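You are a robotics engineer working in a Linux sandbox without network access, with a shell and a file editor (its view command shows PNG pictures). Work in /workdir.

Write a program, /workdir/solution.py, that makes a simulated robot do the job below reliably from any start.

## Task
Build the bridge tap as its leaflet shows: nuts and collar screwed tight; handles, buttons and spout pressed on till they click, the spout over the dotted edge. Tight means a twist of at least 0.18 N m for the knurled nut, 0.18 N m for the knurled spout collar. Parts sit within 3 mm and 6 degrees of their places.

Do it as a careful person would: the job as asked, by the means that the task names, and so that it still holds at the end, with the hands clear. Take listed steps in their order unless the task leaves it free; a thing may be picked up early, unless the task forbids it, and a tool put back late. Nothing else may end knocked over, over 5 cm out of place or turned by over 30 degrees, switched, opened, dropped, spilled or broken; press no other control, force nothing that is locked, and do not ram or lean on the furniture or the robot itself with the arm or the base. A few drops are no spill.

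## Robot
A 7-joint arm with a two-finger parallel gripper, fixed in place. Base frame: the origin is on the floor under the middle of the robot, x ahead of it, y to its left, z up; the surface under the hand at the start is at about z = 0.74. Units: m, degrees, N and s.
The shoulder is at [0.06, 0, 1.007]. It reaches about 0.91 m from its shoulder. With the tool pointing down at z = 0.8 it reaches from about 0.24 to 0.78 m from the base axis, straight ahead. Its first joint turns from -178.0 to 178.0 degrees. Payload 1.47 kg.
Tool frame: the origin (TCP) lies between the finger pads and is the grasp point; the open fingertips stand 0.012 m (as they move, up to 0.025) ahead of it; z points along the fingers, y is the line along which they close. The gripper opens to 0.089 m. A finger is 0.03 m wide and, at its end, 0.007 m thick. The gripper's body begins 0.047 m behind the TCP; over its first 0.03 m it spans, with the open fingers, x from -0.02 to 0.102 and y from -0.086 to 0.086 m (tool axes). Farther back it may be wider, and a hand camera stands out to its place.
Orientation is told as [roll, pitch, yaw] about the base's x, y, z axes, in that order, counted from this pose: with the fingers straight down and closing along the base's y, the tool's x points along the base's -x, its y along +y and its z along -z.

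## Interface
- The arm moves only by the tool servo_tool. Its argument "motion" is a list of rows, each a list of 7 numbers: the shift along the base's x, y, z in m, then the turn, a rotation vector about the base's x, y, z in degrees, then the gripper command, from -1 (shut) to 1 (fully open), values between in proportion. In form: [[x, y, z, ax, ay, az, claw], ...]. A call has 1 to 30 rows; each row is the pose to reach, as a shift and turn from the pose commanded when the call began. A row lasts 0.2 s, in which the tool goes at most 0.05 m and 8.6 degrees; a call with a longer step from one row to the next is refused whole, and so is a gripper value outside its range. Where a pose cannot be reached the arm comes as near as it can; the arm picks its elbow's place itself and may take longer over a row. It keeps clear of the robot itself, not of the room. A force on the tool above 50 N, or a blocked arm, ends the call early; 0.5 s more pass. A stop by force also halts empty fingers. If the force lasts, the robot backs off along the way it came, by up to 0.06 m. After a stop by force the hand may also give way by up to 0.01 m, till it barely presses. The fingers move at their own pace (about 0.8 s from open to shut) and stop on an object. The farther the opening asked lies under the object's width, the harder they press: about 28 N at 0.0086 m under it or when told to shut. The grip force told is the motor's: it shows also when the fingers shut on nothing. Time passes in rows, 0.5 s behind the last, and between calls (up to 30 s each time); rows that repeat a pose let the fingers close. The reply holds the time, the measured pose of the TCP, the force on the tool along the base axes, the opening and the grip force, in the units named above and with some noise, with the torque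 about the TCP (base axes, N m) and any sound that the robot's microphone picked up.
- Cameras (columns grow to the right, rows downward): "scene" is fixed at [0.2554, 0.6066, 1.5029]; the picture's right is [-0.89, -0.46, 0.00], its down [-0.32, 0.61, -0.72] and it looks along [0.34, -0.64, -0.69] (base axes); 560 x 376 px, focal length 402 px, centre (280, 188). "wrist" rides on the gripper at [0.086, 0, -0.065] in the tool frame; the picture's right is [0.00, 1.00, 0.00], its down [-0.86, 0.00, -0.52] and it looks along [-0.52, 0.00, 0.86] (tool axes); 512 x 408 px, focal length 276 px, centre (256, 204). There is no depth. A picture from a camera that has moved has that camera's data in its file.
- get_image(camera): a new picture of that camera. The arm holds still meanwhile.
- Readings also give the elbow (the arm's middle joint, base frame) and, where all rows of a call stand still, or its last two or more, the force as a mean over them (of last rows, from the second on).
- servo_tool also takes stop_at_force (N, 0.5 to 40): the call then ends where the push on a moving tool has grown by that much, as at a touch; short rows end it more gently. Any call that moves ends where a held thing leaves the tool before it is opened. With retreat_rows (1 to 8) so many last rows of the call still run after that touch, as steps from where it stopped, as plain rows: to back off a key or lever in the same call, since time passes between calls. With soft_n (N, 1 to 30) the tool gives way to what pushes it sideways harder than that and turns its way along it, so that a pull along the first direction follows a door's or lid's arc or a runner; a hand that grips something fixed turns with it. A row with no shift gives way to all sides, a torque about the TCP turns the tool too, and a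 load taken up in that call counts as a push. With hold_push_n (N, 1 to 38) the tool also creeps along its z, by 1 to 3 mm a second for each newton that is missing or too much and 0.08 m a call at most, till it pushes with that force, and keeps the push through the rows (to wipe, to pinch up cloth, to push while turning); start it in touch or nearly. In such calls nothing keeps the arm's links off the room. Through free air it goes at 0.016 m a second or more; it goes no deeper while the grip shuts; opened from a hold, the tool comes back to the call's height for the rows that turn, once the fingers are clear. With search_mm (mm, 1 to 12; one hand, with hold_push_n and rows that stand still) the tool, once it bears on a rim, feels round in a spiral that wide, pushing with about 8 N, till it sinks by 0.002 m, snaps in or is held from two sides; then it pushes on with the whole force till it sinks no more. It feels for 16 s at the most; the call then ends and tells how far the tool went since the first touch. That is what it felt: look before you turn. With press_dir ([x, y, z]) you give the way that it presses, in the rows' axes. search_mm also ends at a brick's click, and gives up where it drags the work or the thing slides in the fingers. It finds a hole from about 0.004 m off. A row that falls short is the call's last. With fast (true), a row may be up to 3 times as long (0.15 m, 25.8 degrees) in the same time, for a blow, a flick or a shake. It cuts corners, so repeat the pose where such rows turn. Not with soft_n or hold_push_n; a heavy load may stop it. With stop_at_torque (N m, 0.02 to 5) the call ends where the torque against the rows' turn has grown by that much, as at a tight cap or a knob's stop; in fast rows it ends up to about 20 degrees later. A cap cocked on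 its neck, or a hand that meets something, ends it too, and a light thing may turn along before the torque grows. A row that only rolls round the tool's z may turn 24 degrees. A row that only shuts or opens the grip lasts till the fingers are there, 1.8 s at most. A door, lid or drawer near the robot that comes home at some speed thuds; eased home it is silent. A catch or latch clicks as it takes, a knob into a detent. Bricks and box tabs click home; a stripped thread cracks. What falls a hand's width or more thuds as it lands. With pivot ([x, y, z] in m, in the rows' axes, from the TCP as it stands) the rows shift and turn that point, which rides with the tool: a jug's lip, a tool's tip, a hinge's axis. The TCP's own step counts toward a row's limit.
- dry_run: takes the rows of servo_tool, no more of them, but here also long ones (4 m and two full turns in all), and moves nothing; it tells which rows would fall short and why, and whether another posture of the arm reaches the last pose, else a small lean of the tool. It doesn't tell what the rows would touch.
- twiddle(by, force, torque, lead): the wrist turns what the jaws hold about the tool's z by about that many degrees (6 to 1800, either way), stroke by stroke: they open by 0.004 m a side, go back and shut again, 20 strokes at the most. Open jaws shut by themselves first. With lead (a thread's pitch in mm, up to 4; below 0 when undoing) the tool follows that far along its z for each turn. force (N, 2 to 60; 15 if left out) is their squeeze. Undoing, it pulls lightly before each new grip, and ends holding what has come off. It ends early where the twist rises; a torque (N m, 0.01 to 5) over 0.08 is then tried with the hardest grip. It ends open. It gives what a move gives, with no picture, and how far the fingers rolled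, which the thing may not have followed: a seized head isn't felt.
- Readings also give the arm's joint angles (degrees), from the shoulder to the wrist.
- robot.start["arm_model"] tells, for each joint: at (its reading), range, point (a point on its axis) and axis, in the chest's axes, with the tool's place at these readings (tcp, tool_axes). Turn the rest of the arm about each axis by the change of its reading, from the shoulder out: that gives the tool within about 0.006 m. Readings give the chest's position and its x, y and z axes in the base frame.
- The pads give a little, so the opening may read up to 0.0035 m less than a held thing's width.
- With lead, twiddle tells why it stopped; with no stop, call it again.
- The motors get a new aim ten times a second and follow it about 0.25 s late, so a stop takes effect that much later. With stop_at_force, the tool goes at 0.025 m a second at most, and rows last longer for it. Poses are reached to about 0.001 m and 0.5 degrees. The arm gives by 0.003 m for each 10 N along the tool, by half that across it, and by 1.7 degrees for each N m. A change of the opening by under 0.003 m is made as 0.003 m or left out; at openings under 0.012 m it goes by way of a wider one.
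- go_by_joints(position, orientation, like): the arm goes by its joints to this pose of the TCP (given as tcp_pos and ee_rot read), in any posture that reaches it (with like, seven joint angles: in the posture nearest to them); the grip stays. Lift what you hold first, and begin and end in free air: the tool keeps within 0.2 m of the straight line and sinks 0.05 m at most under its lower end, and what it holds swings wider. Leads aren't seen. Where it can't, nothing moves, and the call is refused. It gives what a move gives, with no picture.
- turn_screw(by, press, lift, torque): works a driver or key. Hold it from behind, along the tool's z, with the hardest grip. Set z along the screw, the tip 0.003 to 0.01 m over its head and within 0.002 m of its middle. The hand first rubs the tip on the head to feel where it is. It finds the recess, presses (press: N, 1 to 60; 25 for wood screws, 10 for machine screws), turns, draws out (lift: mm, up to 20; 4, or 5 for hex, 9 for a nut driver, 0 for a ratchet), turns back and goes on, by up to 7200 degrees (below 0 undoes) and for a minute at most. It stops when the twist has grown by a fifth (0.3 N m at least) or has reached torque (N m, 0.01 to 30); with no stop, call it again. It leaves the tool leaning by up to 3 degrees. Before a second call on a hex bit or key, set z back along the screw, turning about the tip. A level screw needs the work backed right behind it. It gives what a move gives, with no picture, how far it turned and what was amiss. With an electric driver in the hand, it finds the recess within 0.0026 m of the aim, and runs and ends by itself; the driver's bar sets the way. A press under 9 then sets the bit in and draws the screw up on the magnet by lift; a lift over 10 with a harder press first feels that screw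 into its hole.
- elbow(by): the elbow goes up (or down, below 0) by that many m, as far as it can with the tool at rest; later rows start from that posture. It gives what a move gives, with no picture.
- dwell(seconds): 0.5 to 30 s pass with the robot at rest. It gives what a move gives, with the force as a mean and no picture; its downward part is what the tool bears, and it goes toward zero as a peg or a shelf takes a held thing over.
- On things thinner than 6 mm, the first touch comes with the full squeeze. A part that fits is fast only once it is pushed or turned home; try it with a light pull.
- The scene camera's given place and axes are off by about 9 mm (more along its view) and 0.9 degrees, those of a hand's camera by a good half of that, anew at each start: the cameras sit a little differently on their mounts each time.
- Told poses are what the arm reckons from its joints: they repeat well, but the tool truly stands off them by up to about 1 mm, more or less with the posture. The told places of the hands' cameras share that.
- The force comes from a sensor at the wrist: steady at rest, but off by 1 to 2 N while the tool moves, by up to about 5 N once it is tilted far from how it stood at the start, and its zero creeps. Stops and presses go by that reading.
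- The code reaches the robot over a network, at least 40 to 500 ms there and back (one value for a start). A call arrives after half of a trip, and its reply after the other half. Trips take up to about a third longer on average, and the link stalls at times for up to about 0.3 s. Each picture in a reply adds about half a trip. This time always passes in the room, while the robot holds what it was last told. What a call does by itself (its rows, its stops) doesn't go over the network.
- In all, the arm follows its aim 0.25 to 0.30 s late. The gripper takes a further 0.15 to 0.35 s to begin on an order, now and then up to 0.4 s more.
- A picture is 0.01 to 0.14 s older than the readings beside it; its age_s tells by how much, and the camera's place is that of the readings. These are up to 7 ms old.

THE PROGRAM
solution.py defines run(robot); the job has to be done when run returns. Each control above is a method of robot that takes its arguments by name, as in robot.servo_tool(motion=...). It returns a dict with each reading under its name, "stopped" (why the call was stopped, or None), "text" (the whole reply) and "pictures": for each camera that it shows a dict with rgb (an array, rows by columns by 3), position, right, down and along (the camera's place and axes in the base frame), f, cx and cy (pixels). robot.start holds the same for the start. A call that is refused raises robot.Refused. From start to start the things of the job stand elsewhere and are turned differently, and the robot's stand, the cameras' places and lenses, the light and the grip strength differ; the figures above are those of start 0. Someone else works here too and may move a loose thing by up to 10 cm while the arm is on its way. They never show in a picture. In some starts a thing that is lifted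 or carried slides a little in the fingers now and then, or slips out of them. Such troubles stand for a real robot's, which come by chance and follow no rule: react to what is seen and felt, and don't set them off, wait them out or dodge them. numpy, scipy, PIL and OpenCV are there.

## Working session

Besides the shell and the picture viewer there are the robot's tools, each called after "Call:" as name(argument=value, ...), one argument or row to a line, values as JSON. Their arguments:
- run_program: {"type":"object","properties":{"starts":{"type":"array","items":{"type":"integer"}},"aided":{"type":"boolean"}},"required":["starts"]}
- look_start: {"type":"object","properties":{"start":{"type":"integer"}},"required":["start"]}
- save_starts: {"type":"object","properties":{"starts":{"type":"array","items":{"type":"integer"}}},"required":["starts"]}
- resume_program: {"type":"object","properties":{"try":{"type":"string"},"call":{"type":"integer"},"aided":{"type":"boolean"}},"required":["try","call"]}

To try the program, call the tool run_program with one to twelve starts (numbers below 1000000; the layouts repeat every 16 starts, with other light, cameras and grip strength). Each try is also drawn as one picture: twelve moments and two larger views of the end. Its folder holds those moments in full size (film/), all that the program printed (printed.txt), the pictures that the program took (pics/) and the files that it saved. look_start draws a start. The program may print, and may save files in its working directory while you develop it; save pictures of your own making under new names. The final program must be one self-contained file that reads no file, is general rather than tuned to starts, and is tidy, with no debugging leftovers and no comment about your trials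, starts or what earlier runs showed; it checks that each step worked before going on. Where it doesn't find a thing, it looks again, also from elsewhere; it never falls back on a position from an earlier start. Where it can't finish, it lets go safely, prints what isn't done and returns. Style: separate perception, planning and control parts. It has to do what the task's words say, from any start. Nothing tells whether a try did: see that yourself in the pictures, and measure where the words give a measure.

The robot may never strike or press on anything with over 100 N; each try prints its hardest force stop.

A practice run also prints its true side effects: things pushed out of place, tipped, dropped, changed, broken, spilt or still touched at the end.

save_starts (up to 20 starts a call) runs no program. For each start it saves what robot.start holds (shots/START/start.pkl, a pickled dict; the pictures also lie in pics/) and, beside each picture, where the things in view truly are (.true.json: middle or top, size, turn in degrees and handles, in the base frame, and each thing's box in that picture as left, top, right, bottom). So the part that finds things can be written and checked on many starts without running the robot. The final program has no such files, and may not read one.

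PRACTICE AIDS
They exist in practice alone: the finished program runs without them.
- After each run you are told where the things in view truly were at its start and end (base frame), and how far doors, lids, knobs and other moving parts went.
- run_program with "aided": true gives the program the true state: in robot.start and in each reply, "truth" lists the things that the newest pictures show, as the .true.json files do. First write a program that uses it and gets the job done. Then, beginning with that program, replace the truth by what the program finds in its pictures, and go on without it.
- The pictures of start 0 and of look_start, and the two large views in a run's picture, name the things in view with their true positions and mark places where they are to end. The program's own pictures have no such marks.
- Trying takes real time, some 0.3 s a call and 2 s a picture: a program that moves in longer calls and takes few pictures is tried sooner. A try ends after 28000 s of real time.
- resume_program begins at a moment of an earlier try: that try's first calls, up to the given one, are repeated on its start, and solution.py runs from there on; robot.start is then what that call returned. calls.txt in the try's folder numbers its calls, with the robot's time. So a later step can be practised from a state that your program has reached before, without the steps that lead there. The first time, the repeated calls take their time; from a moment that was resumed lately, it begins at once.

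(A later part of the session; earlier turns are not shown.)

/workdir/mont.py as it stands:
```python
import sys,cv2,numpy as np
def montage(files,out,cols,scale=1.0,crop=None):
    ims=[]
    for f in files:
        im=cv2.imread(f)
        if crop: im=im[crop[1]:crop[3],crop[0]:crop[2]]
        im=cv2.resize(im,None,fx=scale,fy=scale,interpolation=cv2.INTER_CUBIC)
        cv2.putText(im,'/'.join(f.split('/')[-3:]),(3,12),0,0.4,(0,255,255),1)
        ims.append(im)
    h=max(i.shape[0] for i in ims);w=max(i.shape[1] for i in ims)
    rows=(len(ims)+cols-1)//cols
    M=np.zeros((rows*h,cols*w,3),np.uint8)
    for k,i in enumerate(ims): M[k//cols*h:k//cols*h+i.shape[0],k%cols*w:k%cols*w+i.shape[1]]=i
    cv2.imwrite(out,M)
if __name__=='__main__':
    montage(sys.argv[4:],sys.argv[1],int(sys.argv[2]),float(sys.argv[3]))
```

```bash
cd /workdir; ls -R runs/003_start0; head -40 runs/003_start0/printed.txt; cat runs/003_start0/calls.txt | cut -c1-200 | head; python3 mont.py v/a.png 3 1.2 runs/003_start0/pics/*wrist.png
```

```text
runs/003_start0:
calls.txt
film
film.png
pics
printed.txt
solution.py

runs/003_start0/film:
00_0s.png
01_5s.png
02_5s.png
03_13s.png
04_13s.png
05_18s.png
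06_18s.png
07_23s.png
08_23s.png
09_29s.png
10_29s.png
11_30s.png

runs/003_start0/pics:
000_scene.json
000_scene.png
000_wrist.json
000_wrist.png
004_wrist.json
004_wrist.png
006_wrist.json
006_wrist.png
009_wrist.json
009_wrist.png
011_wrist.json
011_wrist.png
014_wrist.json
014_wrist.png
016_wrist.json
016_wrist.png
019_wrist.json
019_wrist.png
021_wrist.json
021_wrist.png
024_wrist.json
024_wrist.png
/workdir/runs/003_start0 ['.link', 'solution.py', 'printed.txt', 'pics'] True 3.13.15 (main, Aug  5 2026, 12:25:43) [GCC 15.3.0] 2
time_s: 2.3
tcp_pos: [0.4994, -0.0495, 1.1508]
ee_rot: [-0.3, 0.0, -0.2]
force: [0.6, -0.7, 0.3]
wrist_torque: [0.1, 0.09, 0.02]
gripper_width: 0.0
grasp_force: 20.0
joint angles: [-7.2, -4.8, 0.9, 92.0, -0.2, 92.8, 173.8]
elbow: [0.0879, -0.003, 1.3029]
joints allow a turn about the tool's z of: [0.0, -350.0]
chest position: [-0.0, 0.0, 1.0069]
chest axes: [[1.0, 0.0, 0.0], [0.0, 1.0, 0.0], [0.0, 0.0, 1.0]] []
time_s: 5.3
tcp_pos: [0.7231, -0.0497, 1.0687]
ee_rot: [-0.2, -19.9, 0.0]
force: [0.8, 0.1, 0.3]
wrist_torque: [-0.01, 0.12, 0.0]
gripper_width: 0.0
grasp_force: 20.1
joint angles: [-5.4, 22.1, 0.9, 78.1, 1.2, 60.0, 175.0]
elbow: [0.218, -0.0141, 1.259]
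joints allow a turn about the tool's z of: [0.0, -360.0]
chest position: [-0.0, 0.0, 1.0069]
chest axes: [[1.0, 0.0, 0.0], [0.0, 1.0, 0.0], [0.0, 0.0, 1.0]] []
taken
time_s: 9.5
tcp_pos: [0.8416, 0.0745, 1.0172]
ee_rot: [0.2, -24.4, -0.1]
force: [0.3, -0.3, -0.1]
wrist_torque: [0.03, 0.02, 0.04]
gripper_width: 0.0
grasp_force: 19.7
joint angles: [17.2, 65.9, -59.8, 24.2, 55.2, 76.3, 176.1]
elbow: [0.339, 0.039, 1.1021]
out of reach, approached as far as the arm can: row 6 (row 6: joint 7 at its end (1 is at the shoulder); short by 0.035 m and 1.0 degrees)
joints allow a turn about the tool's z of: [0.0, -350.0]
chest position: [-0.0, 0.0, 1.0069]
chest axes: [[1.0, 0.0, 0.0], [0.0, 1.0, 0.0], [0.0, 0.0, 1.0]] []
taken
1 2.3 s servo_tool
2 5.3 s servo_tool
3 5.7 s get_image
4 9.5 s servo_tool
5 10.0 s get_image
6 12.5 s servo_tool
7 12.9 s get_image
8 15.8 s servo_tool
9 16.2 s get_image
10 17.8 s servo_tool
```

View /workdir/v/a.png

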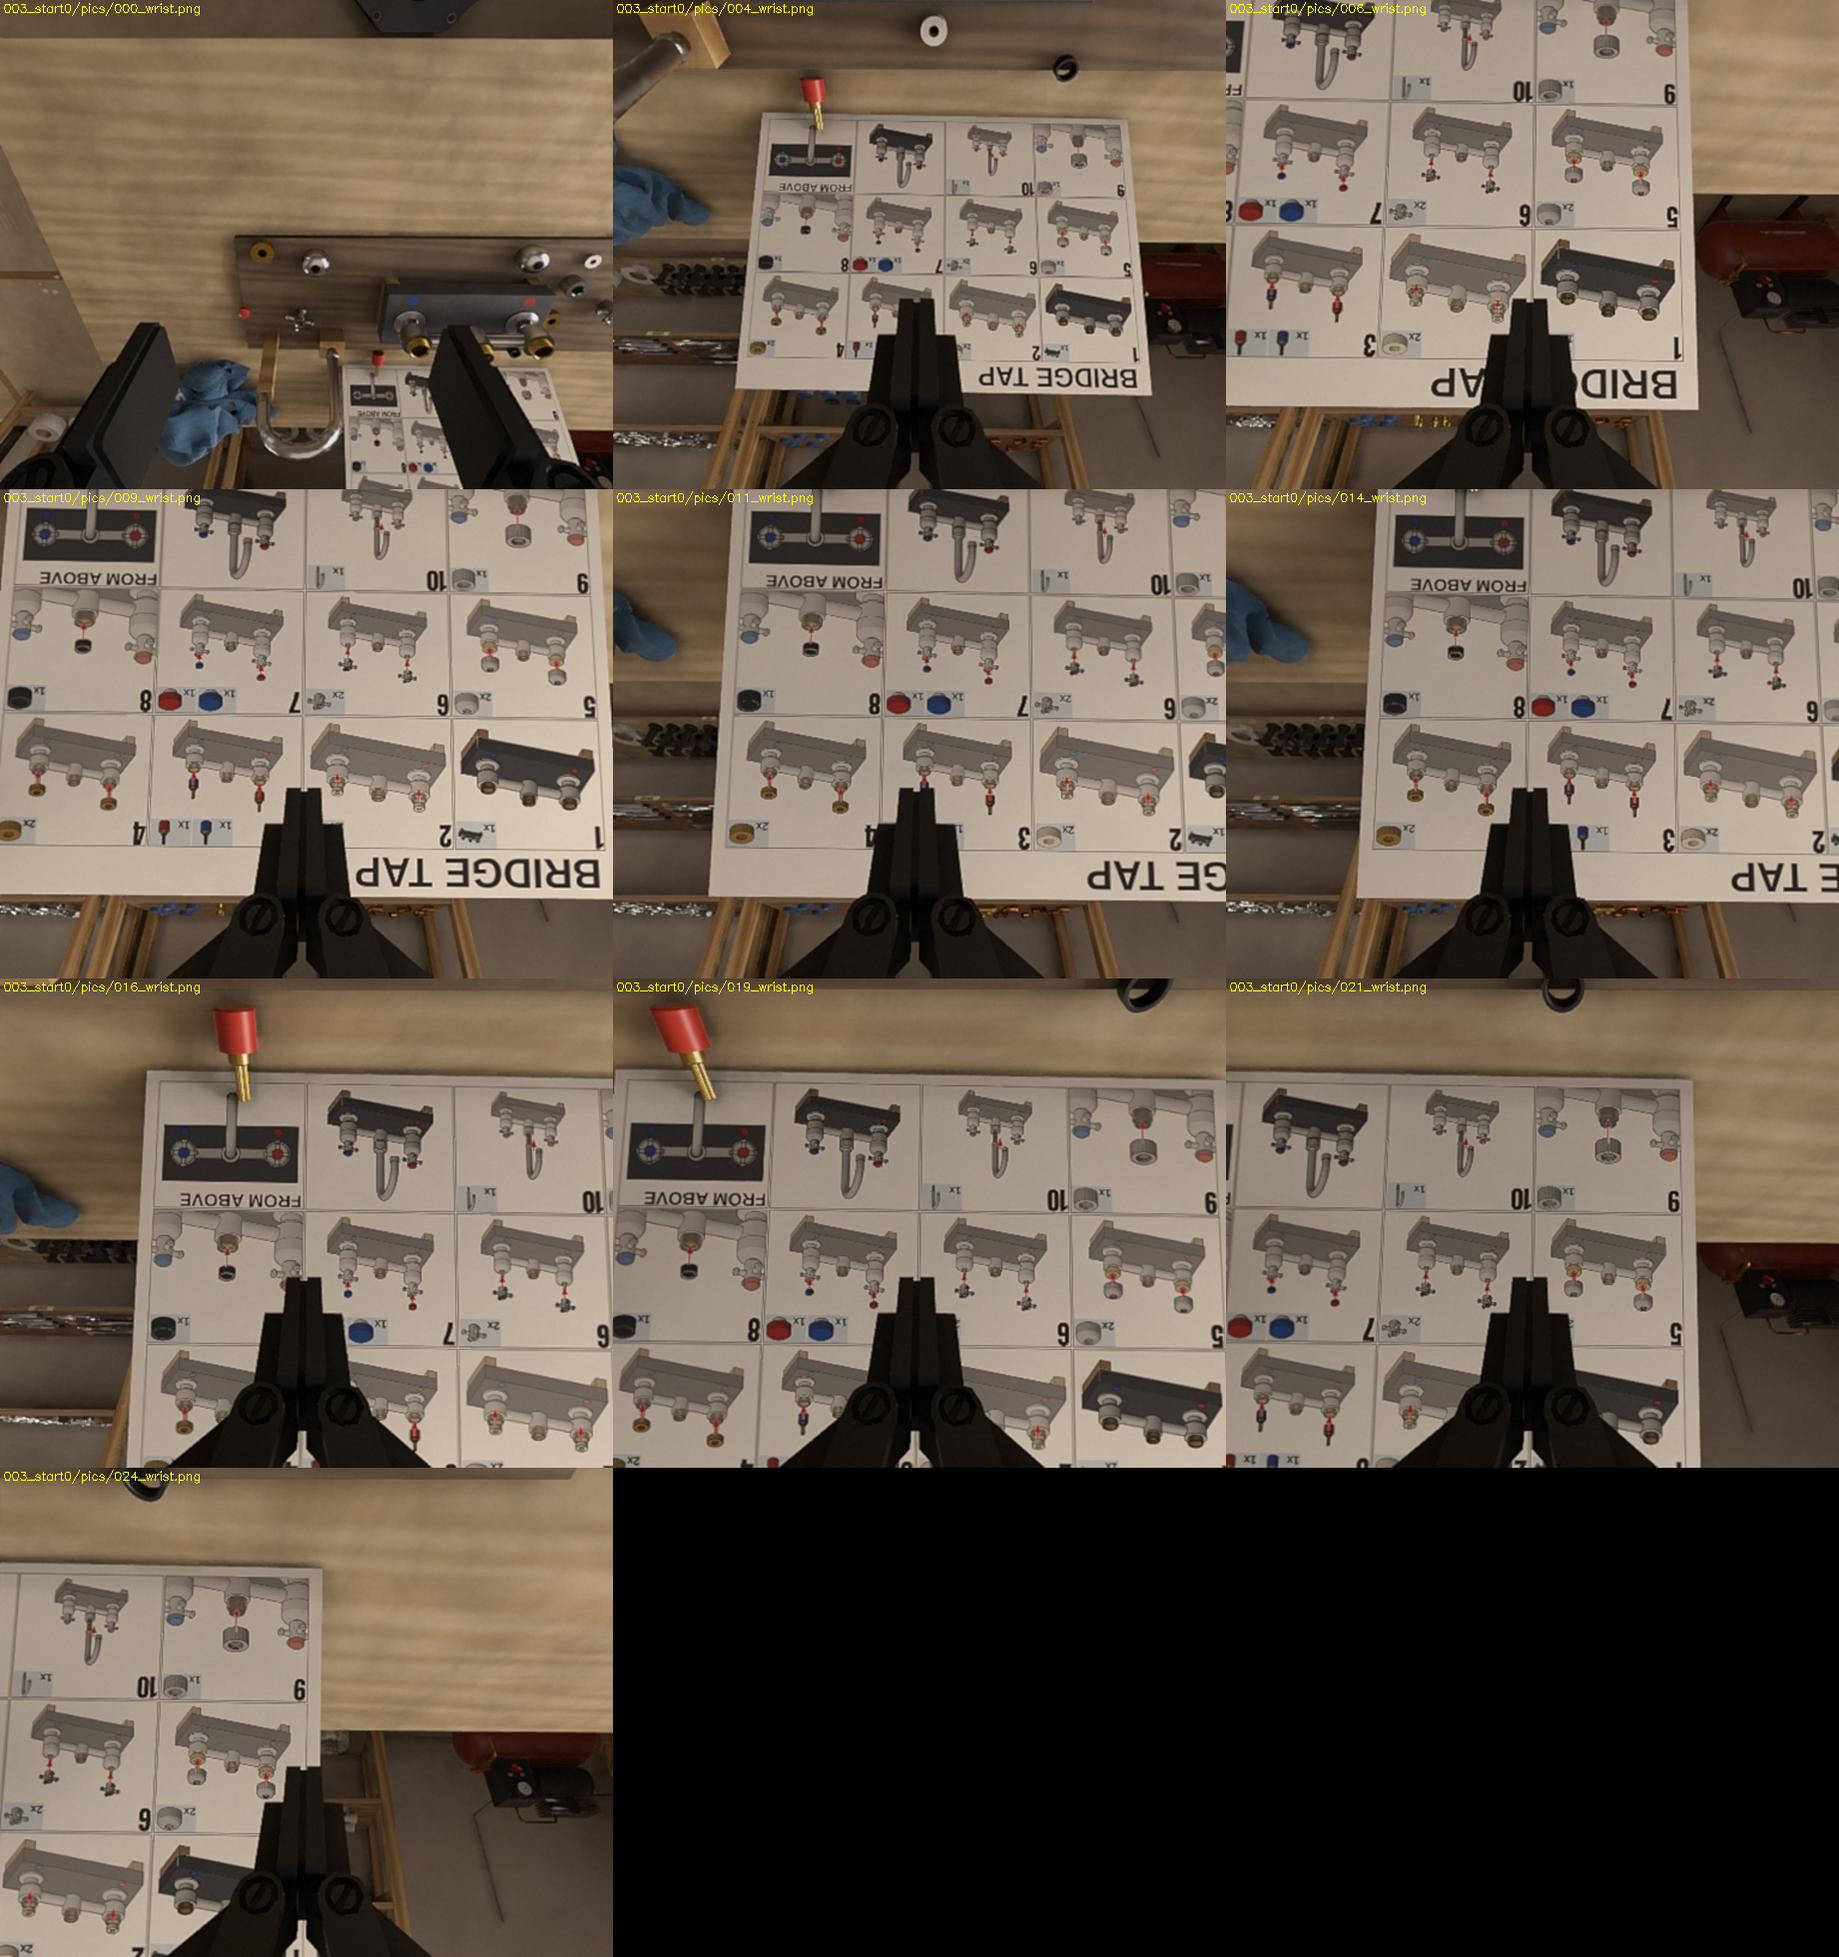

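```bash
cd /workdir; python3 - <<'E'
import cv2,numpy as np
a=cv2.imread('runs/003_start0/pics/009_wrist.png')[:320][::-1,::-1]
b=cv2.imread('runs/003_start0/pics/019_wrist.png')[70:250][::-1,::-1]
m=np.vstack([a,b]); cv2.imwrite('v/a.png',cv2.resize(m,None,fx=3.2,fy=3.2,interpolation=cv2.INTER_CUBIC))
E
```

```text
(no output)
```

View /workdir/v/a.png

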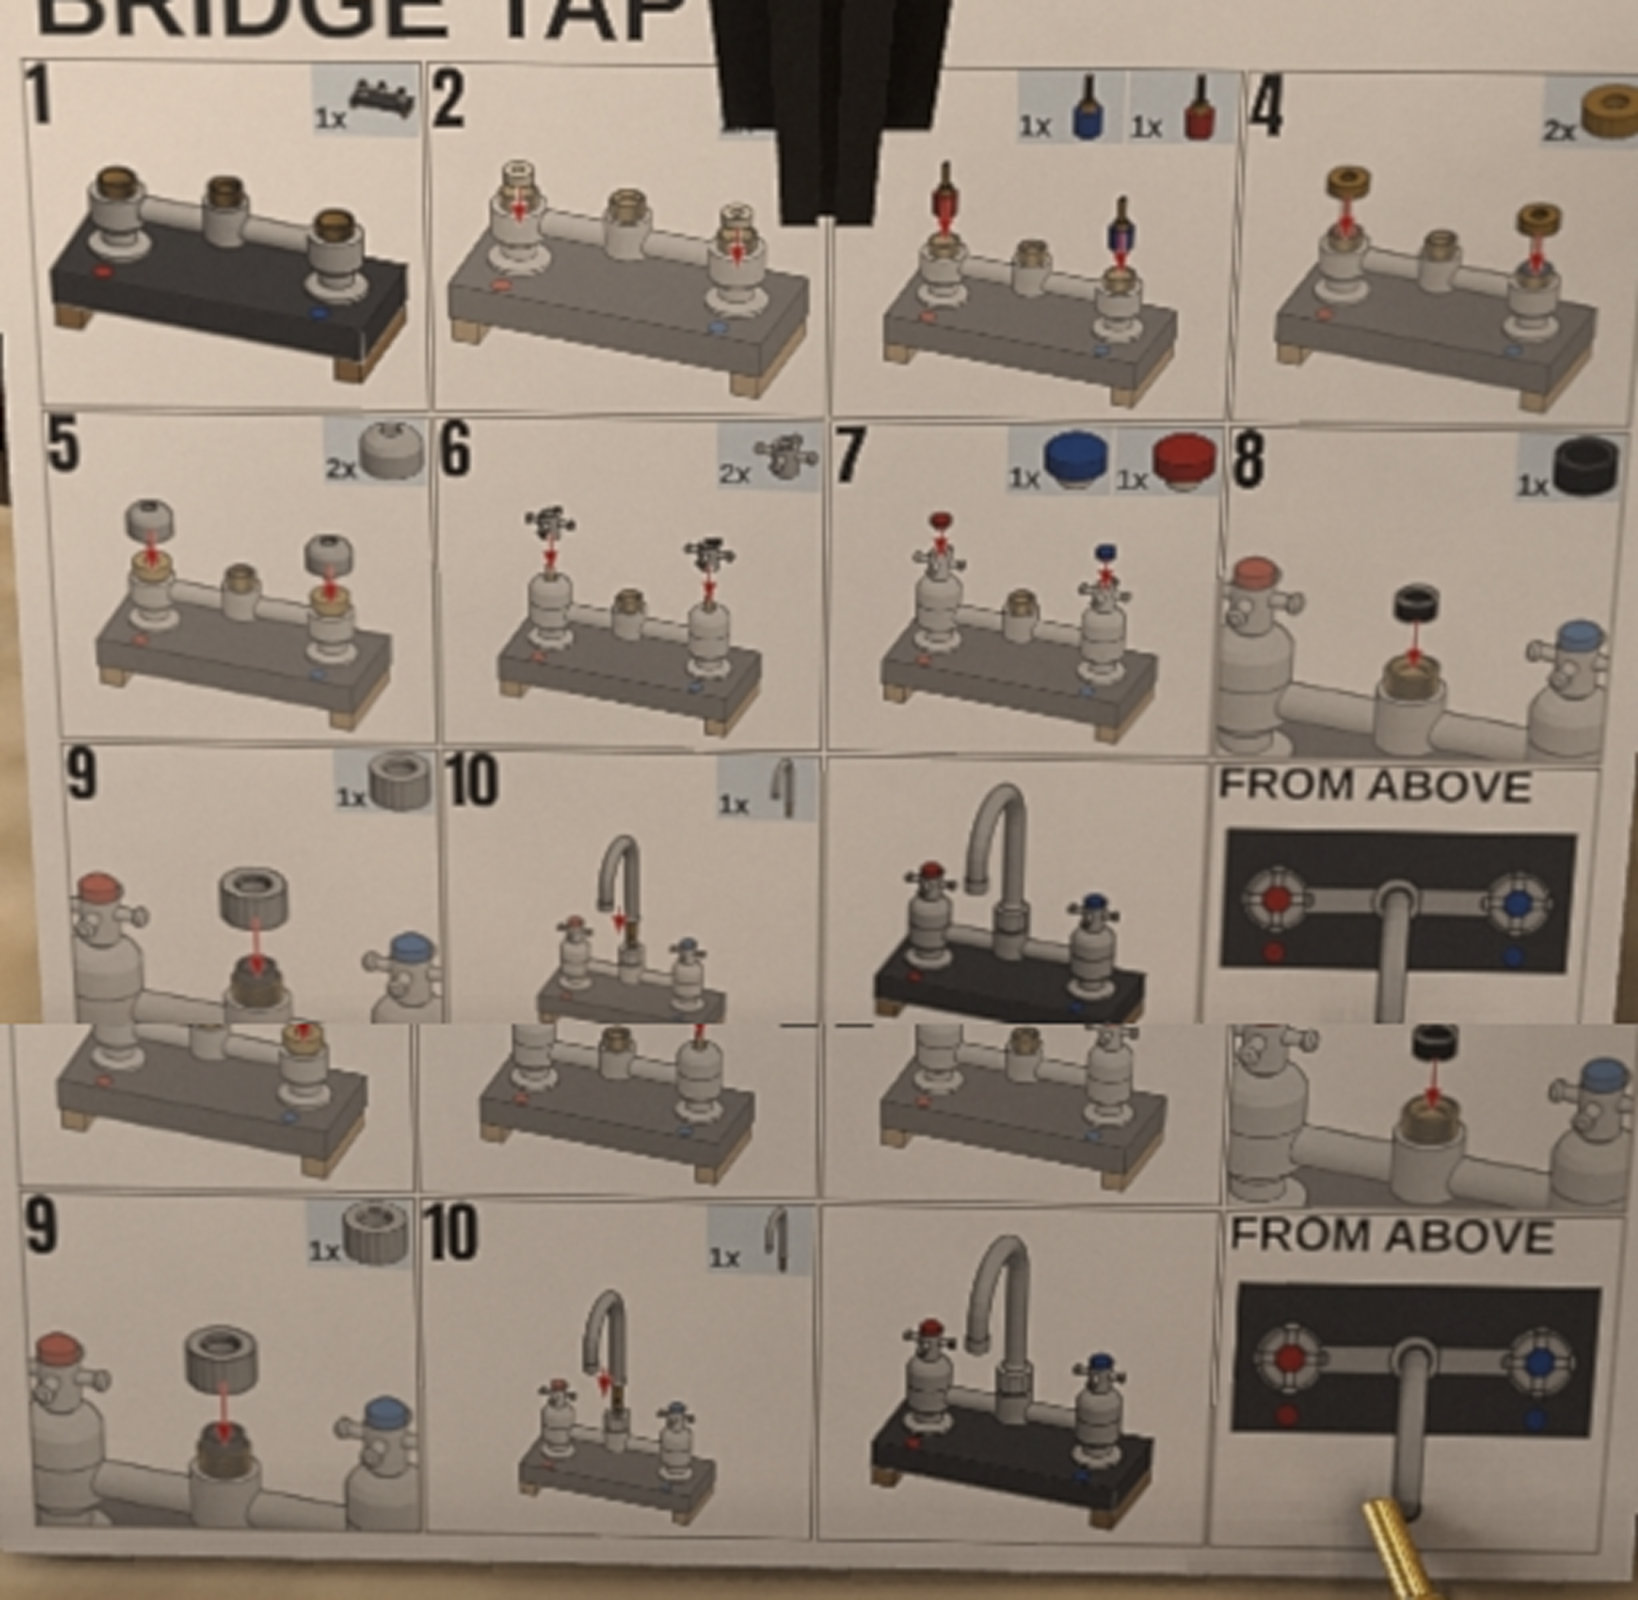

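```bash
cd /workdir; which gcc g++ cc clang; python3 -c "
import numpy,scipy,cv2,PIL;print(numpy.__version__,scipy.__version__,cv2.__version__)
import pkgutil;print([m.name for m in pkgutil.iter_modules() if 'site-packages' in str(m.module_finder)])"; lscpu | egrep 'Model name|Flags' | cut -c1-300; df -h /workdir | tail -1
mkdir -p dev; cat > dev/lib0.py <<'E'
import numpy as np, os, sys, pickle
from scipy.spatial.transform import Rotation as Rot
R0=np.diag([-1.,1,-1])
def rot(rpy): return Rot.from_euler('xyz',rpy,degrees=True).as_matrix()@R0
CAM=np.array([0.086,0,-0.065]); ALONG=np.array([-0.515,0,0.857])
class A:
    def __init__(s,r):
        s.r=r; s.last=r.start; s.p=np.array(r.start['tcp_pos']); s.R=rot(r.start['ee_rot']); s.g=1; s.shots=[]
    def move(s,p,R=None,g=None,step=0.04,hold=0,v=False,**kw):
        g=s.g if g is None else g; s.g=g
        R=s.R if R is None else R
        d=np.array(p)-s.p; rv=Rot.from_matrix(R@s.R.T).as_rotvec(degrees=True)
        n=int(max(1,np.ceil(np.linalg.norm(d)/step),np.ceil(np.linalg.norm(rv)/8)))
        rows=[list(d*k/n)+list(rv*k/n)+[g] for k in range(1,n+1)]
        rows+=[rows[-1]]*hold
        s.last=s.r.servo_tool(motion=rows,**kw); s.p=np.array(p,float); s.R=R
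        if s.last['stopped'] or 'out of reach' in s.last['text'] or kw.get('hold_push_n'):
            s.sync()
        if v or s.last['stopped'] or 'out of reach' in s.last['text']: s.show()
        return s.last
    def sync(s): s.p=np.array(s.last['tcp_pos']); s.R=rot(s.last['ee_rot'])
    def show(s,tag=''):
        print(tag,' | '.join(l for l in s.last['text'].split('\n') if not l.startswith(('chest','elbow','joint'))))
    def grip(s,w,v=False): return s.move(s.p,g=np.clip(w/0.0889*2-1,-1,1),v=v)
    def pic(s,cam='wrist'):
        r=s.r.get_image(camera=cam); s.shots.append(r); return r
    def look(s,t,rpy,d):
        R=rot(rpy); s.move(np.array(t)-R@ALONG*d-R@CAM,R,hold=1); return s.pic()
    def save(s): pickle.dump(s.shots,open('shots.pkl','wb'))
E
cat > solution.py <<'E'
import sys; sys.path.insert(0,'/workdir/dev')
from lib0 import *
def run(robot):
    a=A(robot)
    a.move([0.5,-0.05,1.1],rot([0,0,0]))
    for y in (0.03,-0.05,-0.13):
        a.look([0.65,y,0.87],[0,0,0],0.135)
    a.look([0.65,-0.05,0.87],[0,28,0],0.15)
    a.look([0.65,0.03,0.87],[0,28,0],0.14)
    a.look([0.65,-0.05,0.87],[0,-40,0],0.16)
    a.look([0.65,0.03,0.87],[0,-40,0],0.14)
    a.move([0.6,0.2,1.0],rot([0,0,0]))
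    for t in ([0.6,0.135,0.76],[0.56,0.07,0.76],[0.645,0.215,0.76],[0.563,0.274,0.76],[0.589,0.36,0.75]):
        a.look(t,[0,0,0],0.135 if t[1]>0.1 else 0.17)
        a.look(t,[0,28,0],0.16)
    a.look([0.563,0.274,0.76],[0,-35,0],0.13)
    a.look([0.645,0.215,0.76],[0,-35,0],0.135)
    a.move([0.55,0.1,1.05],rot([0,0,0]))
    a.look([0.73,-0.31,0.88],[0,-35,0],0.3)
    a.look([0.73,-0.31,0.80],[0,-35,0],0.24)
    a.save()
E
```

```text
2.3.5 1.16.1 4.12.0
['OpenGL', 'PIL', 'absl', 'etils', 'fsspec', 'glfw', 'importlib_resources', 'mujoco', 'numpy', 'scipy', 'typing_extensions', 'zipp']
/dev/vda        252G  1.4G   80G   2% /which: no gcc in (/usr/local/sbin:/usr/local/bin:/usr/sbin:/usr/bin:/sbin:/bin)
which: no g++ in (/usr/local/sbin:/usr/local/bin:/usr/sbin:/usr/bin:/sbin:/bin)
which: no cc in (/usr/local/sbin:/usr/local/bin:/usr/sbin:/usr/bin:/sbin:/bin)
which: no clang in (/usr/local/sbin:/usr/local/bin:/usr/sbin:/usr/bin:/sbin:/bin)
bash: lscpu: command not found
```

Call:
run_program(
  starts=[0],
  aided=true,
)

```text
start 0: the program ran to its end; ended at 66 s after 45 calls; force stops 0; side effects: none; picture: runs/004_start0/film.png
truly, at the start (base frame, m): valve seat middle [0.549, 0.146, 0.757], turned -179.0 degrees; red tap cartridge middle [0.799, -0.166, 0.758], turned 110.0 degrees; valve shroud middle [0.545, 0.048, 0.765], turned 19.0 degrees; valve seat middle [0.727, -0.039, 0.757], turned -33.0 degrees; blue tap cartridge middle [0.589, 0.36, 0.752], turned 178.0 degrees; valve shroud middle [0.554, -0.292, 0.765], turned 172.0 degrees; spout bush middle [0.76, 0.092, 0.758], turned -122.0 degrees; knurled nut middle [0.674, 0.127, 0.758], turned 166.0 degrees; cross handle middle [0.645, 0.215, 0.766], turned -90.0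 degrees; red index button middle [0.66, -0.416, 0.76], turned 18.0 degrees; knurled nut middle [0.535, -0.375, 0.758], turned -111.0 degrees; cross handle middle [0.669, -0.318, 0.766], turned 162.0 degrees; blue index button middle [0.563, 0.274, 0.76], turned -131.0 degrees; knurled spout collar middle [0.598, 0.135, 0.762], turned -175.0 degrees; swan neck spout middle [0.728, -0.315, 0.863], turned 0.0 degrees
truly, at the end (base frame, m): valve seat middle [0.549, 0.146, 0.757], turned -179.0 degrees; red tap cartridge middle [0.799, -0.166, 0.758], turned 110.0 degrees; valve shroud middle [0.545, 0.048, 0.765], turned 19.0 degrees; blue tap cartridge middle [0.589, 0.36, 0.752], turned 178.0 degrees; valve shroud middle [0.554, -0.292, 0.765], turned 172.0 degrees; spout bush middle [0.76, 0.091, 0.758], turned -122.0 degrees; knurled nut middle [0.674, 0.127, 0.758], turned 166.0 degrees; cross handle middle [0.645, 0.215, 0.766], turned -90.0 degrees; red index button middle [0.66, -0.416, 0.76], turned 18.0 degrees; knurled nut middle [0.535, -0.375, 0.758], turned -111.0 degrees; cross handle middle [0.669, -0.318, 0.766], turned 162.0 degrees; blue index button middle [0.563, 0.274, 0.76], turned -131.0 degrees; knurled spout collar middle [0.598, 0.135, 0.762], turned -175.0 degrees; swan neck spout middle [0.728, -0.315, 0.863], turned 0.0 degrees; tap kit board middle [0.64, -0.05, 0.808], turned -90.0 degrees; tap body middle [0.654, -0.032, 0.814], turned -97.0 degrees
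 time_s: 15.8 | tcp_pos: [0.6788, -0.0807, 0.921] | ee_rot: [0.0, 17.3, -0.1] | force: [-0.2, -0.1, 0.3] | wrist_torque: [0.03, -0.01, -0.01] | gripper_width: 0.0888 | grasp_force: 0.1 | out of reach, approached as far as the arm can: row 3 (row 3: joint 1 at its end (1 is at the shoulder); short by 0.01 m and 4.0 degrees)
 time_s: 18.3 | tcp_pos: [0.6778, -0.0734, 0.9202] | ee_rot: [-0.2, 17.8, -0.1] | force: [0.3, -0.1, 0.2] | wrist_torque: [-0.02, 0.06, 0.0] | gripper_width: 0.0888 | grasp_force: 0.1 | out of reach, approached as far as the arm can: row 1 (row 1: joint 1 at its end (1 is at the shoulder); short by 0.031 m and 3.0 degrees)
 time_s: 42.4 | tcp_pos: [0.6701, 0.2144, 0.8156] | ee_rot: [0.1, 12.1, 0.3] | force: [0.0, 0.3, 0.6] | wrist_torque: [-0.05, -0.02, 0.01] | gripper_width: 0.0888 | grasp_force: 0.1 | out of reach, approached as far as the arm can: row 3 (row 3: joint 7 at its end (1 is at the shoulder); short by 0.008 m and 9.0 degrees)
 time_s: 47.2 | tcp_pos: [0.5911, 0.2757, 0.8179] | ee_rot: [-0.2, 17.8, 0.6] | force: [0.5, 0.2, 0.1] | wrist_torque: [-0.02, 0.07, -0.01] | gripper_width: 0.0888 | grasp_force: 0.1 | out of reach, approached as far as the arm can: row 3 (row 3: joint 7 at its end (1 is at the shoulder); short by 0.004 m and 4.0 degrees)
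 time_s: 49.0 | tcp_pos: [0.5912, 0.2814, 0.8168] | ee_rot: [0.3, 16.8, 0.7] | force: [0.2, 0.0, 0.2] | wrist_torque: [0.0, 0.03, -0.01] | gripper_width: 0.0888 | grasp_force: 0.0 | out of reach, approached as far as the arm can: row 1 (row 1: joint 7 at its end (1 is at the shoulder); short by 0.024 m and 5.0 degrees)
 time_s: 50.8 | tcp_pos: [0.5911, 0.2815, 0.8168] | ee_rot: [0.3, 16.8, 0.7] | force: [0.3, -0.1, 0.0] | wrist_torque: [0.0, 0.05, -0.02] | gripper_width: 0.0888 | grasp_force: 0.0 | out of reach, approached as far as the arm can: row 1 (row 1: joint 7 at its end (1 is at the shoulder); short by 0.029 m and 4.0 degrees)
```

Call:
save_starts(
  starts=[16,23,26,1000,999999],
)

```text
shots/16: start.pkl, pics/000_scene.true.json, pics/000_wrist.true.json
shots/23: start.pkl, pics/000_scene.true.json, pics/000_wrist.true.json
shots/26: start.pkl, pics/000_scene.true.json, pics/000_wrist.true.json
shots/1000: start.pkl, pics/000_scene.true.json, pics/000_wrist.true.json
shots/999999: start.pkl, pics/000_scene.true.json, pics/000_wrist.true.json
```

```bash
cd /workdir; F=(runs/004_start0/pics/*wrist.png); python3 mont.py v/a.png 3 1.2 ${F[@]:1:9}; python3 mont.py v/b.png 3 1.2 ${F[@]:10:12}; python3 - <<'E'
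import json,pickle
for a,b in((0,16),(7,23),(10,26),(8,1000),(15,999999)):
    A=json.load(open(f'/workdir/shots/{a}/pics/000_scene.true.json'))['things'];B=json.load(open(f'/workdir/shots/{b}/pics/000_scene.true.json'))['things']
    print(a,b,[(x['centre'],y['centre']) for x,y in zip(A[:2],B[:2])])
for i in list(range(16))+[16,23,26,1000,999999]:
    d=pickle.load(open(f'/workdir/shots/{i}/start.pkl','rb'))
    print(i,d['tcp_pos'],d['ee_rot'],d['joint angles'],d['chest position'][2],d['pictures']['wrist']['f'],d['pictures']['scene']['f'],d['pictures']['scene']['position'])
E
```

```text
0 16 [([0.549, 0.146, 0.757], [0.549, 0.146, 0.757]), ([0.799, -0.166, 0.758], [0.799, -0.166, 0.758])]
7 23 [([0.476, -0.268, 0.757], [0.476, -0.268, 0.757]), ([0.273, -0.605, 0.779], [0.273, -0.605, 0.779])]
10 26 [([0.548, -0.073, 0.757], [0.548, -0.073, 0.757]), ([0.619, 0.408, 0.779], [0.619, 0.408, 0.779])]
8 1000 [([0.539, 0.153, 0.757], [0.539, 0.153, 0.757]), ([0.668, -0.194, 0.779], [0.668, -0.194, 0.779])]
15 999999 [([0.67, 0.236, 0.757], [0.67, 0.236, 0.757]), ([0.789, -0.194, 0.767], [0.789, -0.194, 0.767])]
0 [0.3481, -0.3042, 1.1317] [0.1, 0.1, 0.0] [-20.6, -11.1, -22.6, 100.7, -4.2, 89.7, 137.2] 1.0069 275.9 402.0 [0.2554 0.6066 1.5029]
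1 [0.4202, -0.0397, 1.073] [0.0, 0.0, 0.0] [-79.8, -44.2, 49.8, 119.4, 32.1, 92.3, 141.9] 1.0072 275.9 427.1 [0.1822 0.479  1.5507]
2 [0.4683, -0.0814, 1.0393] [0.0, 0.0, -0.1] [-45.7, -14.3, 30.7, 117.7, 7.5, 74.8, 162.4] 1.0069 275.9 414.7 [ 0.1345 -0.5032  1.5391]
3 [0.4192, -0.2521, 1.0464] [0.0, 0.0, 0.0] [-37.4, -7.9, 2.2, 112.5, 0.3, 75.4, 144.7] 1.0071 275.9 396.3 [0.3626 0.6809 1.3949]
4 [0.3745, 0.1152, 1.1207] [0.1, -0.1, 0.0] [68.7, -34.2, -32.9, 116.3, -17.8, 93.2, -140.5] 1.0071 275.9 516.5 [-0.2029 -0.9195  1.5369]
5 [0.3835, 0.0815, 1.1012] [0.1, 0.0, 0.1] [81.2, -44.6, -42.3, 119.0, -28.3, 96.2, -135.2] 1.007 275.9 516.5 [ 0.0976 -0.8956  1.8392]
6 [0.4129, -0.2573, 1.1193] [0.0, 0.1, 0.2] [-39.0, -7.2, 2.7, 99.8, 0.3, 87.4, 143.4] 1.0069 275.9 422.5 [0.4012 0.6911 1.4203]
7 [0.2463, -0.3095, 1.1342] [0.0, 0.0, 0.0] [-59.7, -21.0, 0.5, 110.3, 0.2, 90.7, 120.9] 1.0071 275.9 516.5 [-0.5752 -0.9387  1.5724]
8 [0.3587, 0.1562, 1.1192] [0.0, 0.0, 0.0] [65.2, -30.4, -26.4, 116.5, -13.0, 91.2, -138.3] 1.007 275.9 470.4 [0.3651 0.5012 1.5707]
9 [0.3647, 0.1043, 1.1376] [0.0, 0.0, 0.0] [73.7, -38.0, -34.3, 114.3, -20.6, 98.0, -137.6] 1.007 275.9 453.7 [0.2901 0.6579 1.3425]
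10 [0.3089, 0.4089, 1.1207] [0.0, 0.0, 0.0] [57.7, 1.1, 1.0, 90.3, 0.0, 88.5, -121.4] 1.0068 275.9 516.5 [1.0125 0.7775 1.9551]
11 [0.36, 0.2911, 1.1101] [0.1, -0.1, -0.1] [41.1, -11.3, 2.7, 105.5, 0.5, 85.7, -136.3] 1.0072 275.9 466.4 [ 0.2196 -0.67    1.5803]
12 [0.3983, 0.2361, 1.1335] [0.0, 0.0, 0.0] [45.4, -11.6, -9.1, 101.7, -1.8, 89.7, -143.5] 1.007 275.9 392.4 [ 0.2544 -0.4499  1.6323]
13 [0.3792, 0.0983, 1.0753] [0.0, 0.0, -0.1] [68.4, -37.7, -36.2, 124.6, -21.2, 87.5, -140.7] 1.007 275.9 516.5 [-0.0869 -0.9487  1.5336]
14 [0.3997, 0.0828, 1.0545] [0.0, 0.0, -0.1] [84.8, -46.6, -48.6, 124.4, -33.0, 90.5, -133.3] 1.0069 275.9 427.3 [ 0.3531 -0.5286  1.6182]
15 [0.4437, 0.1327, 1.0361] [0.0, 0.0, -0.1] [90.7, -31.5, -57.4, 119.0, -26.5, 80.3, -137.5] 1.0071 275.9 516.5 [0.1917 0.9992 1.5882]
16 [0.4022, -0.051, 1.0916] [0.0, 0.0, 0.0] [-93.6, -56.4, 48.2, 117.2, 39.8, 103.9, 129.5] 1.0069 275.9 361.7 [0.4064 0.5767 1.5924]
23 [0.4521, -0.2359, 1.0477] [0.0, 0.0, 0.0] [-33.2, -4.3, 2.1, 108.4, 0.1, 75.9, 148.8] 1.0069 275.9 405.9 [-0.2789 -0.8573  1.381 ]
26 [0.3963, -0.2383, 1.0982] [0.0, 0.0, 0.0] [-40.0, -12.6, 4.1, 108.7, 0.9, 83.9, 143.9] 1.0069 275.9 516.5 [ 1.1375 -0.7569  1.6683]
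1000 [0.4247, -0.0853, 1.0958] [0.1, -0.1, 0.0] [-94.4, -45.7, 52.1, 113.1, 34.9, 97.5, 132.8] 1.0069 275.9 516.5 [0.1863 0.5636 1.9123]
999999 [0.4288, -0.09, 1.0614] [0.0, 0.0, -0.1] [-92.3, -44.8, 54.4, 118.4, 34.9, 91.3, 133.4] 1.0071 275.9 393.9 [0.3298 0.6504 1.5088]
```

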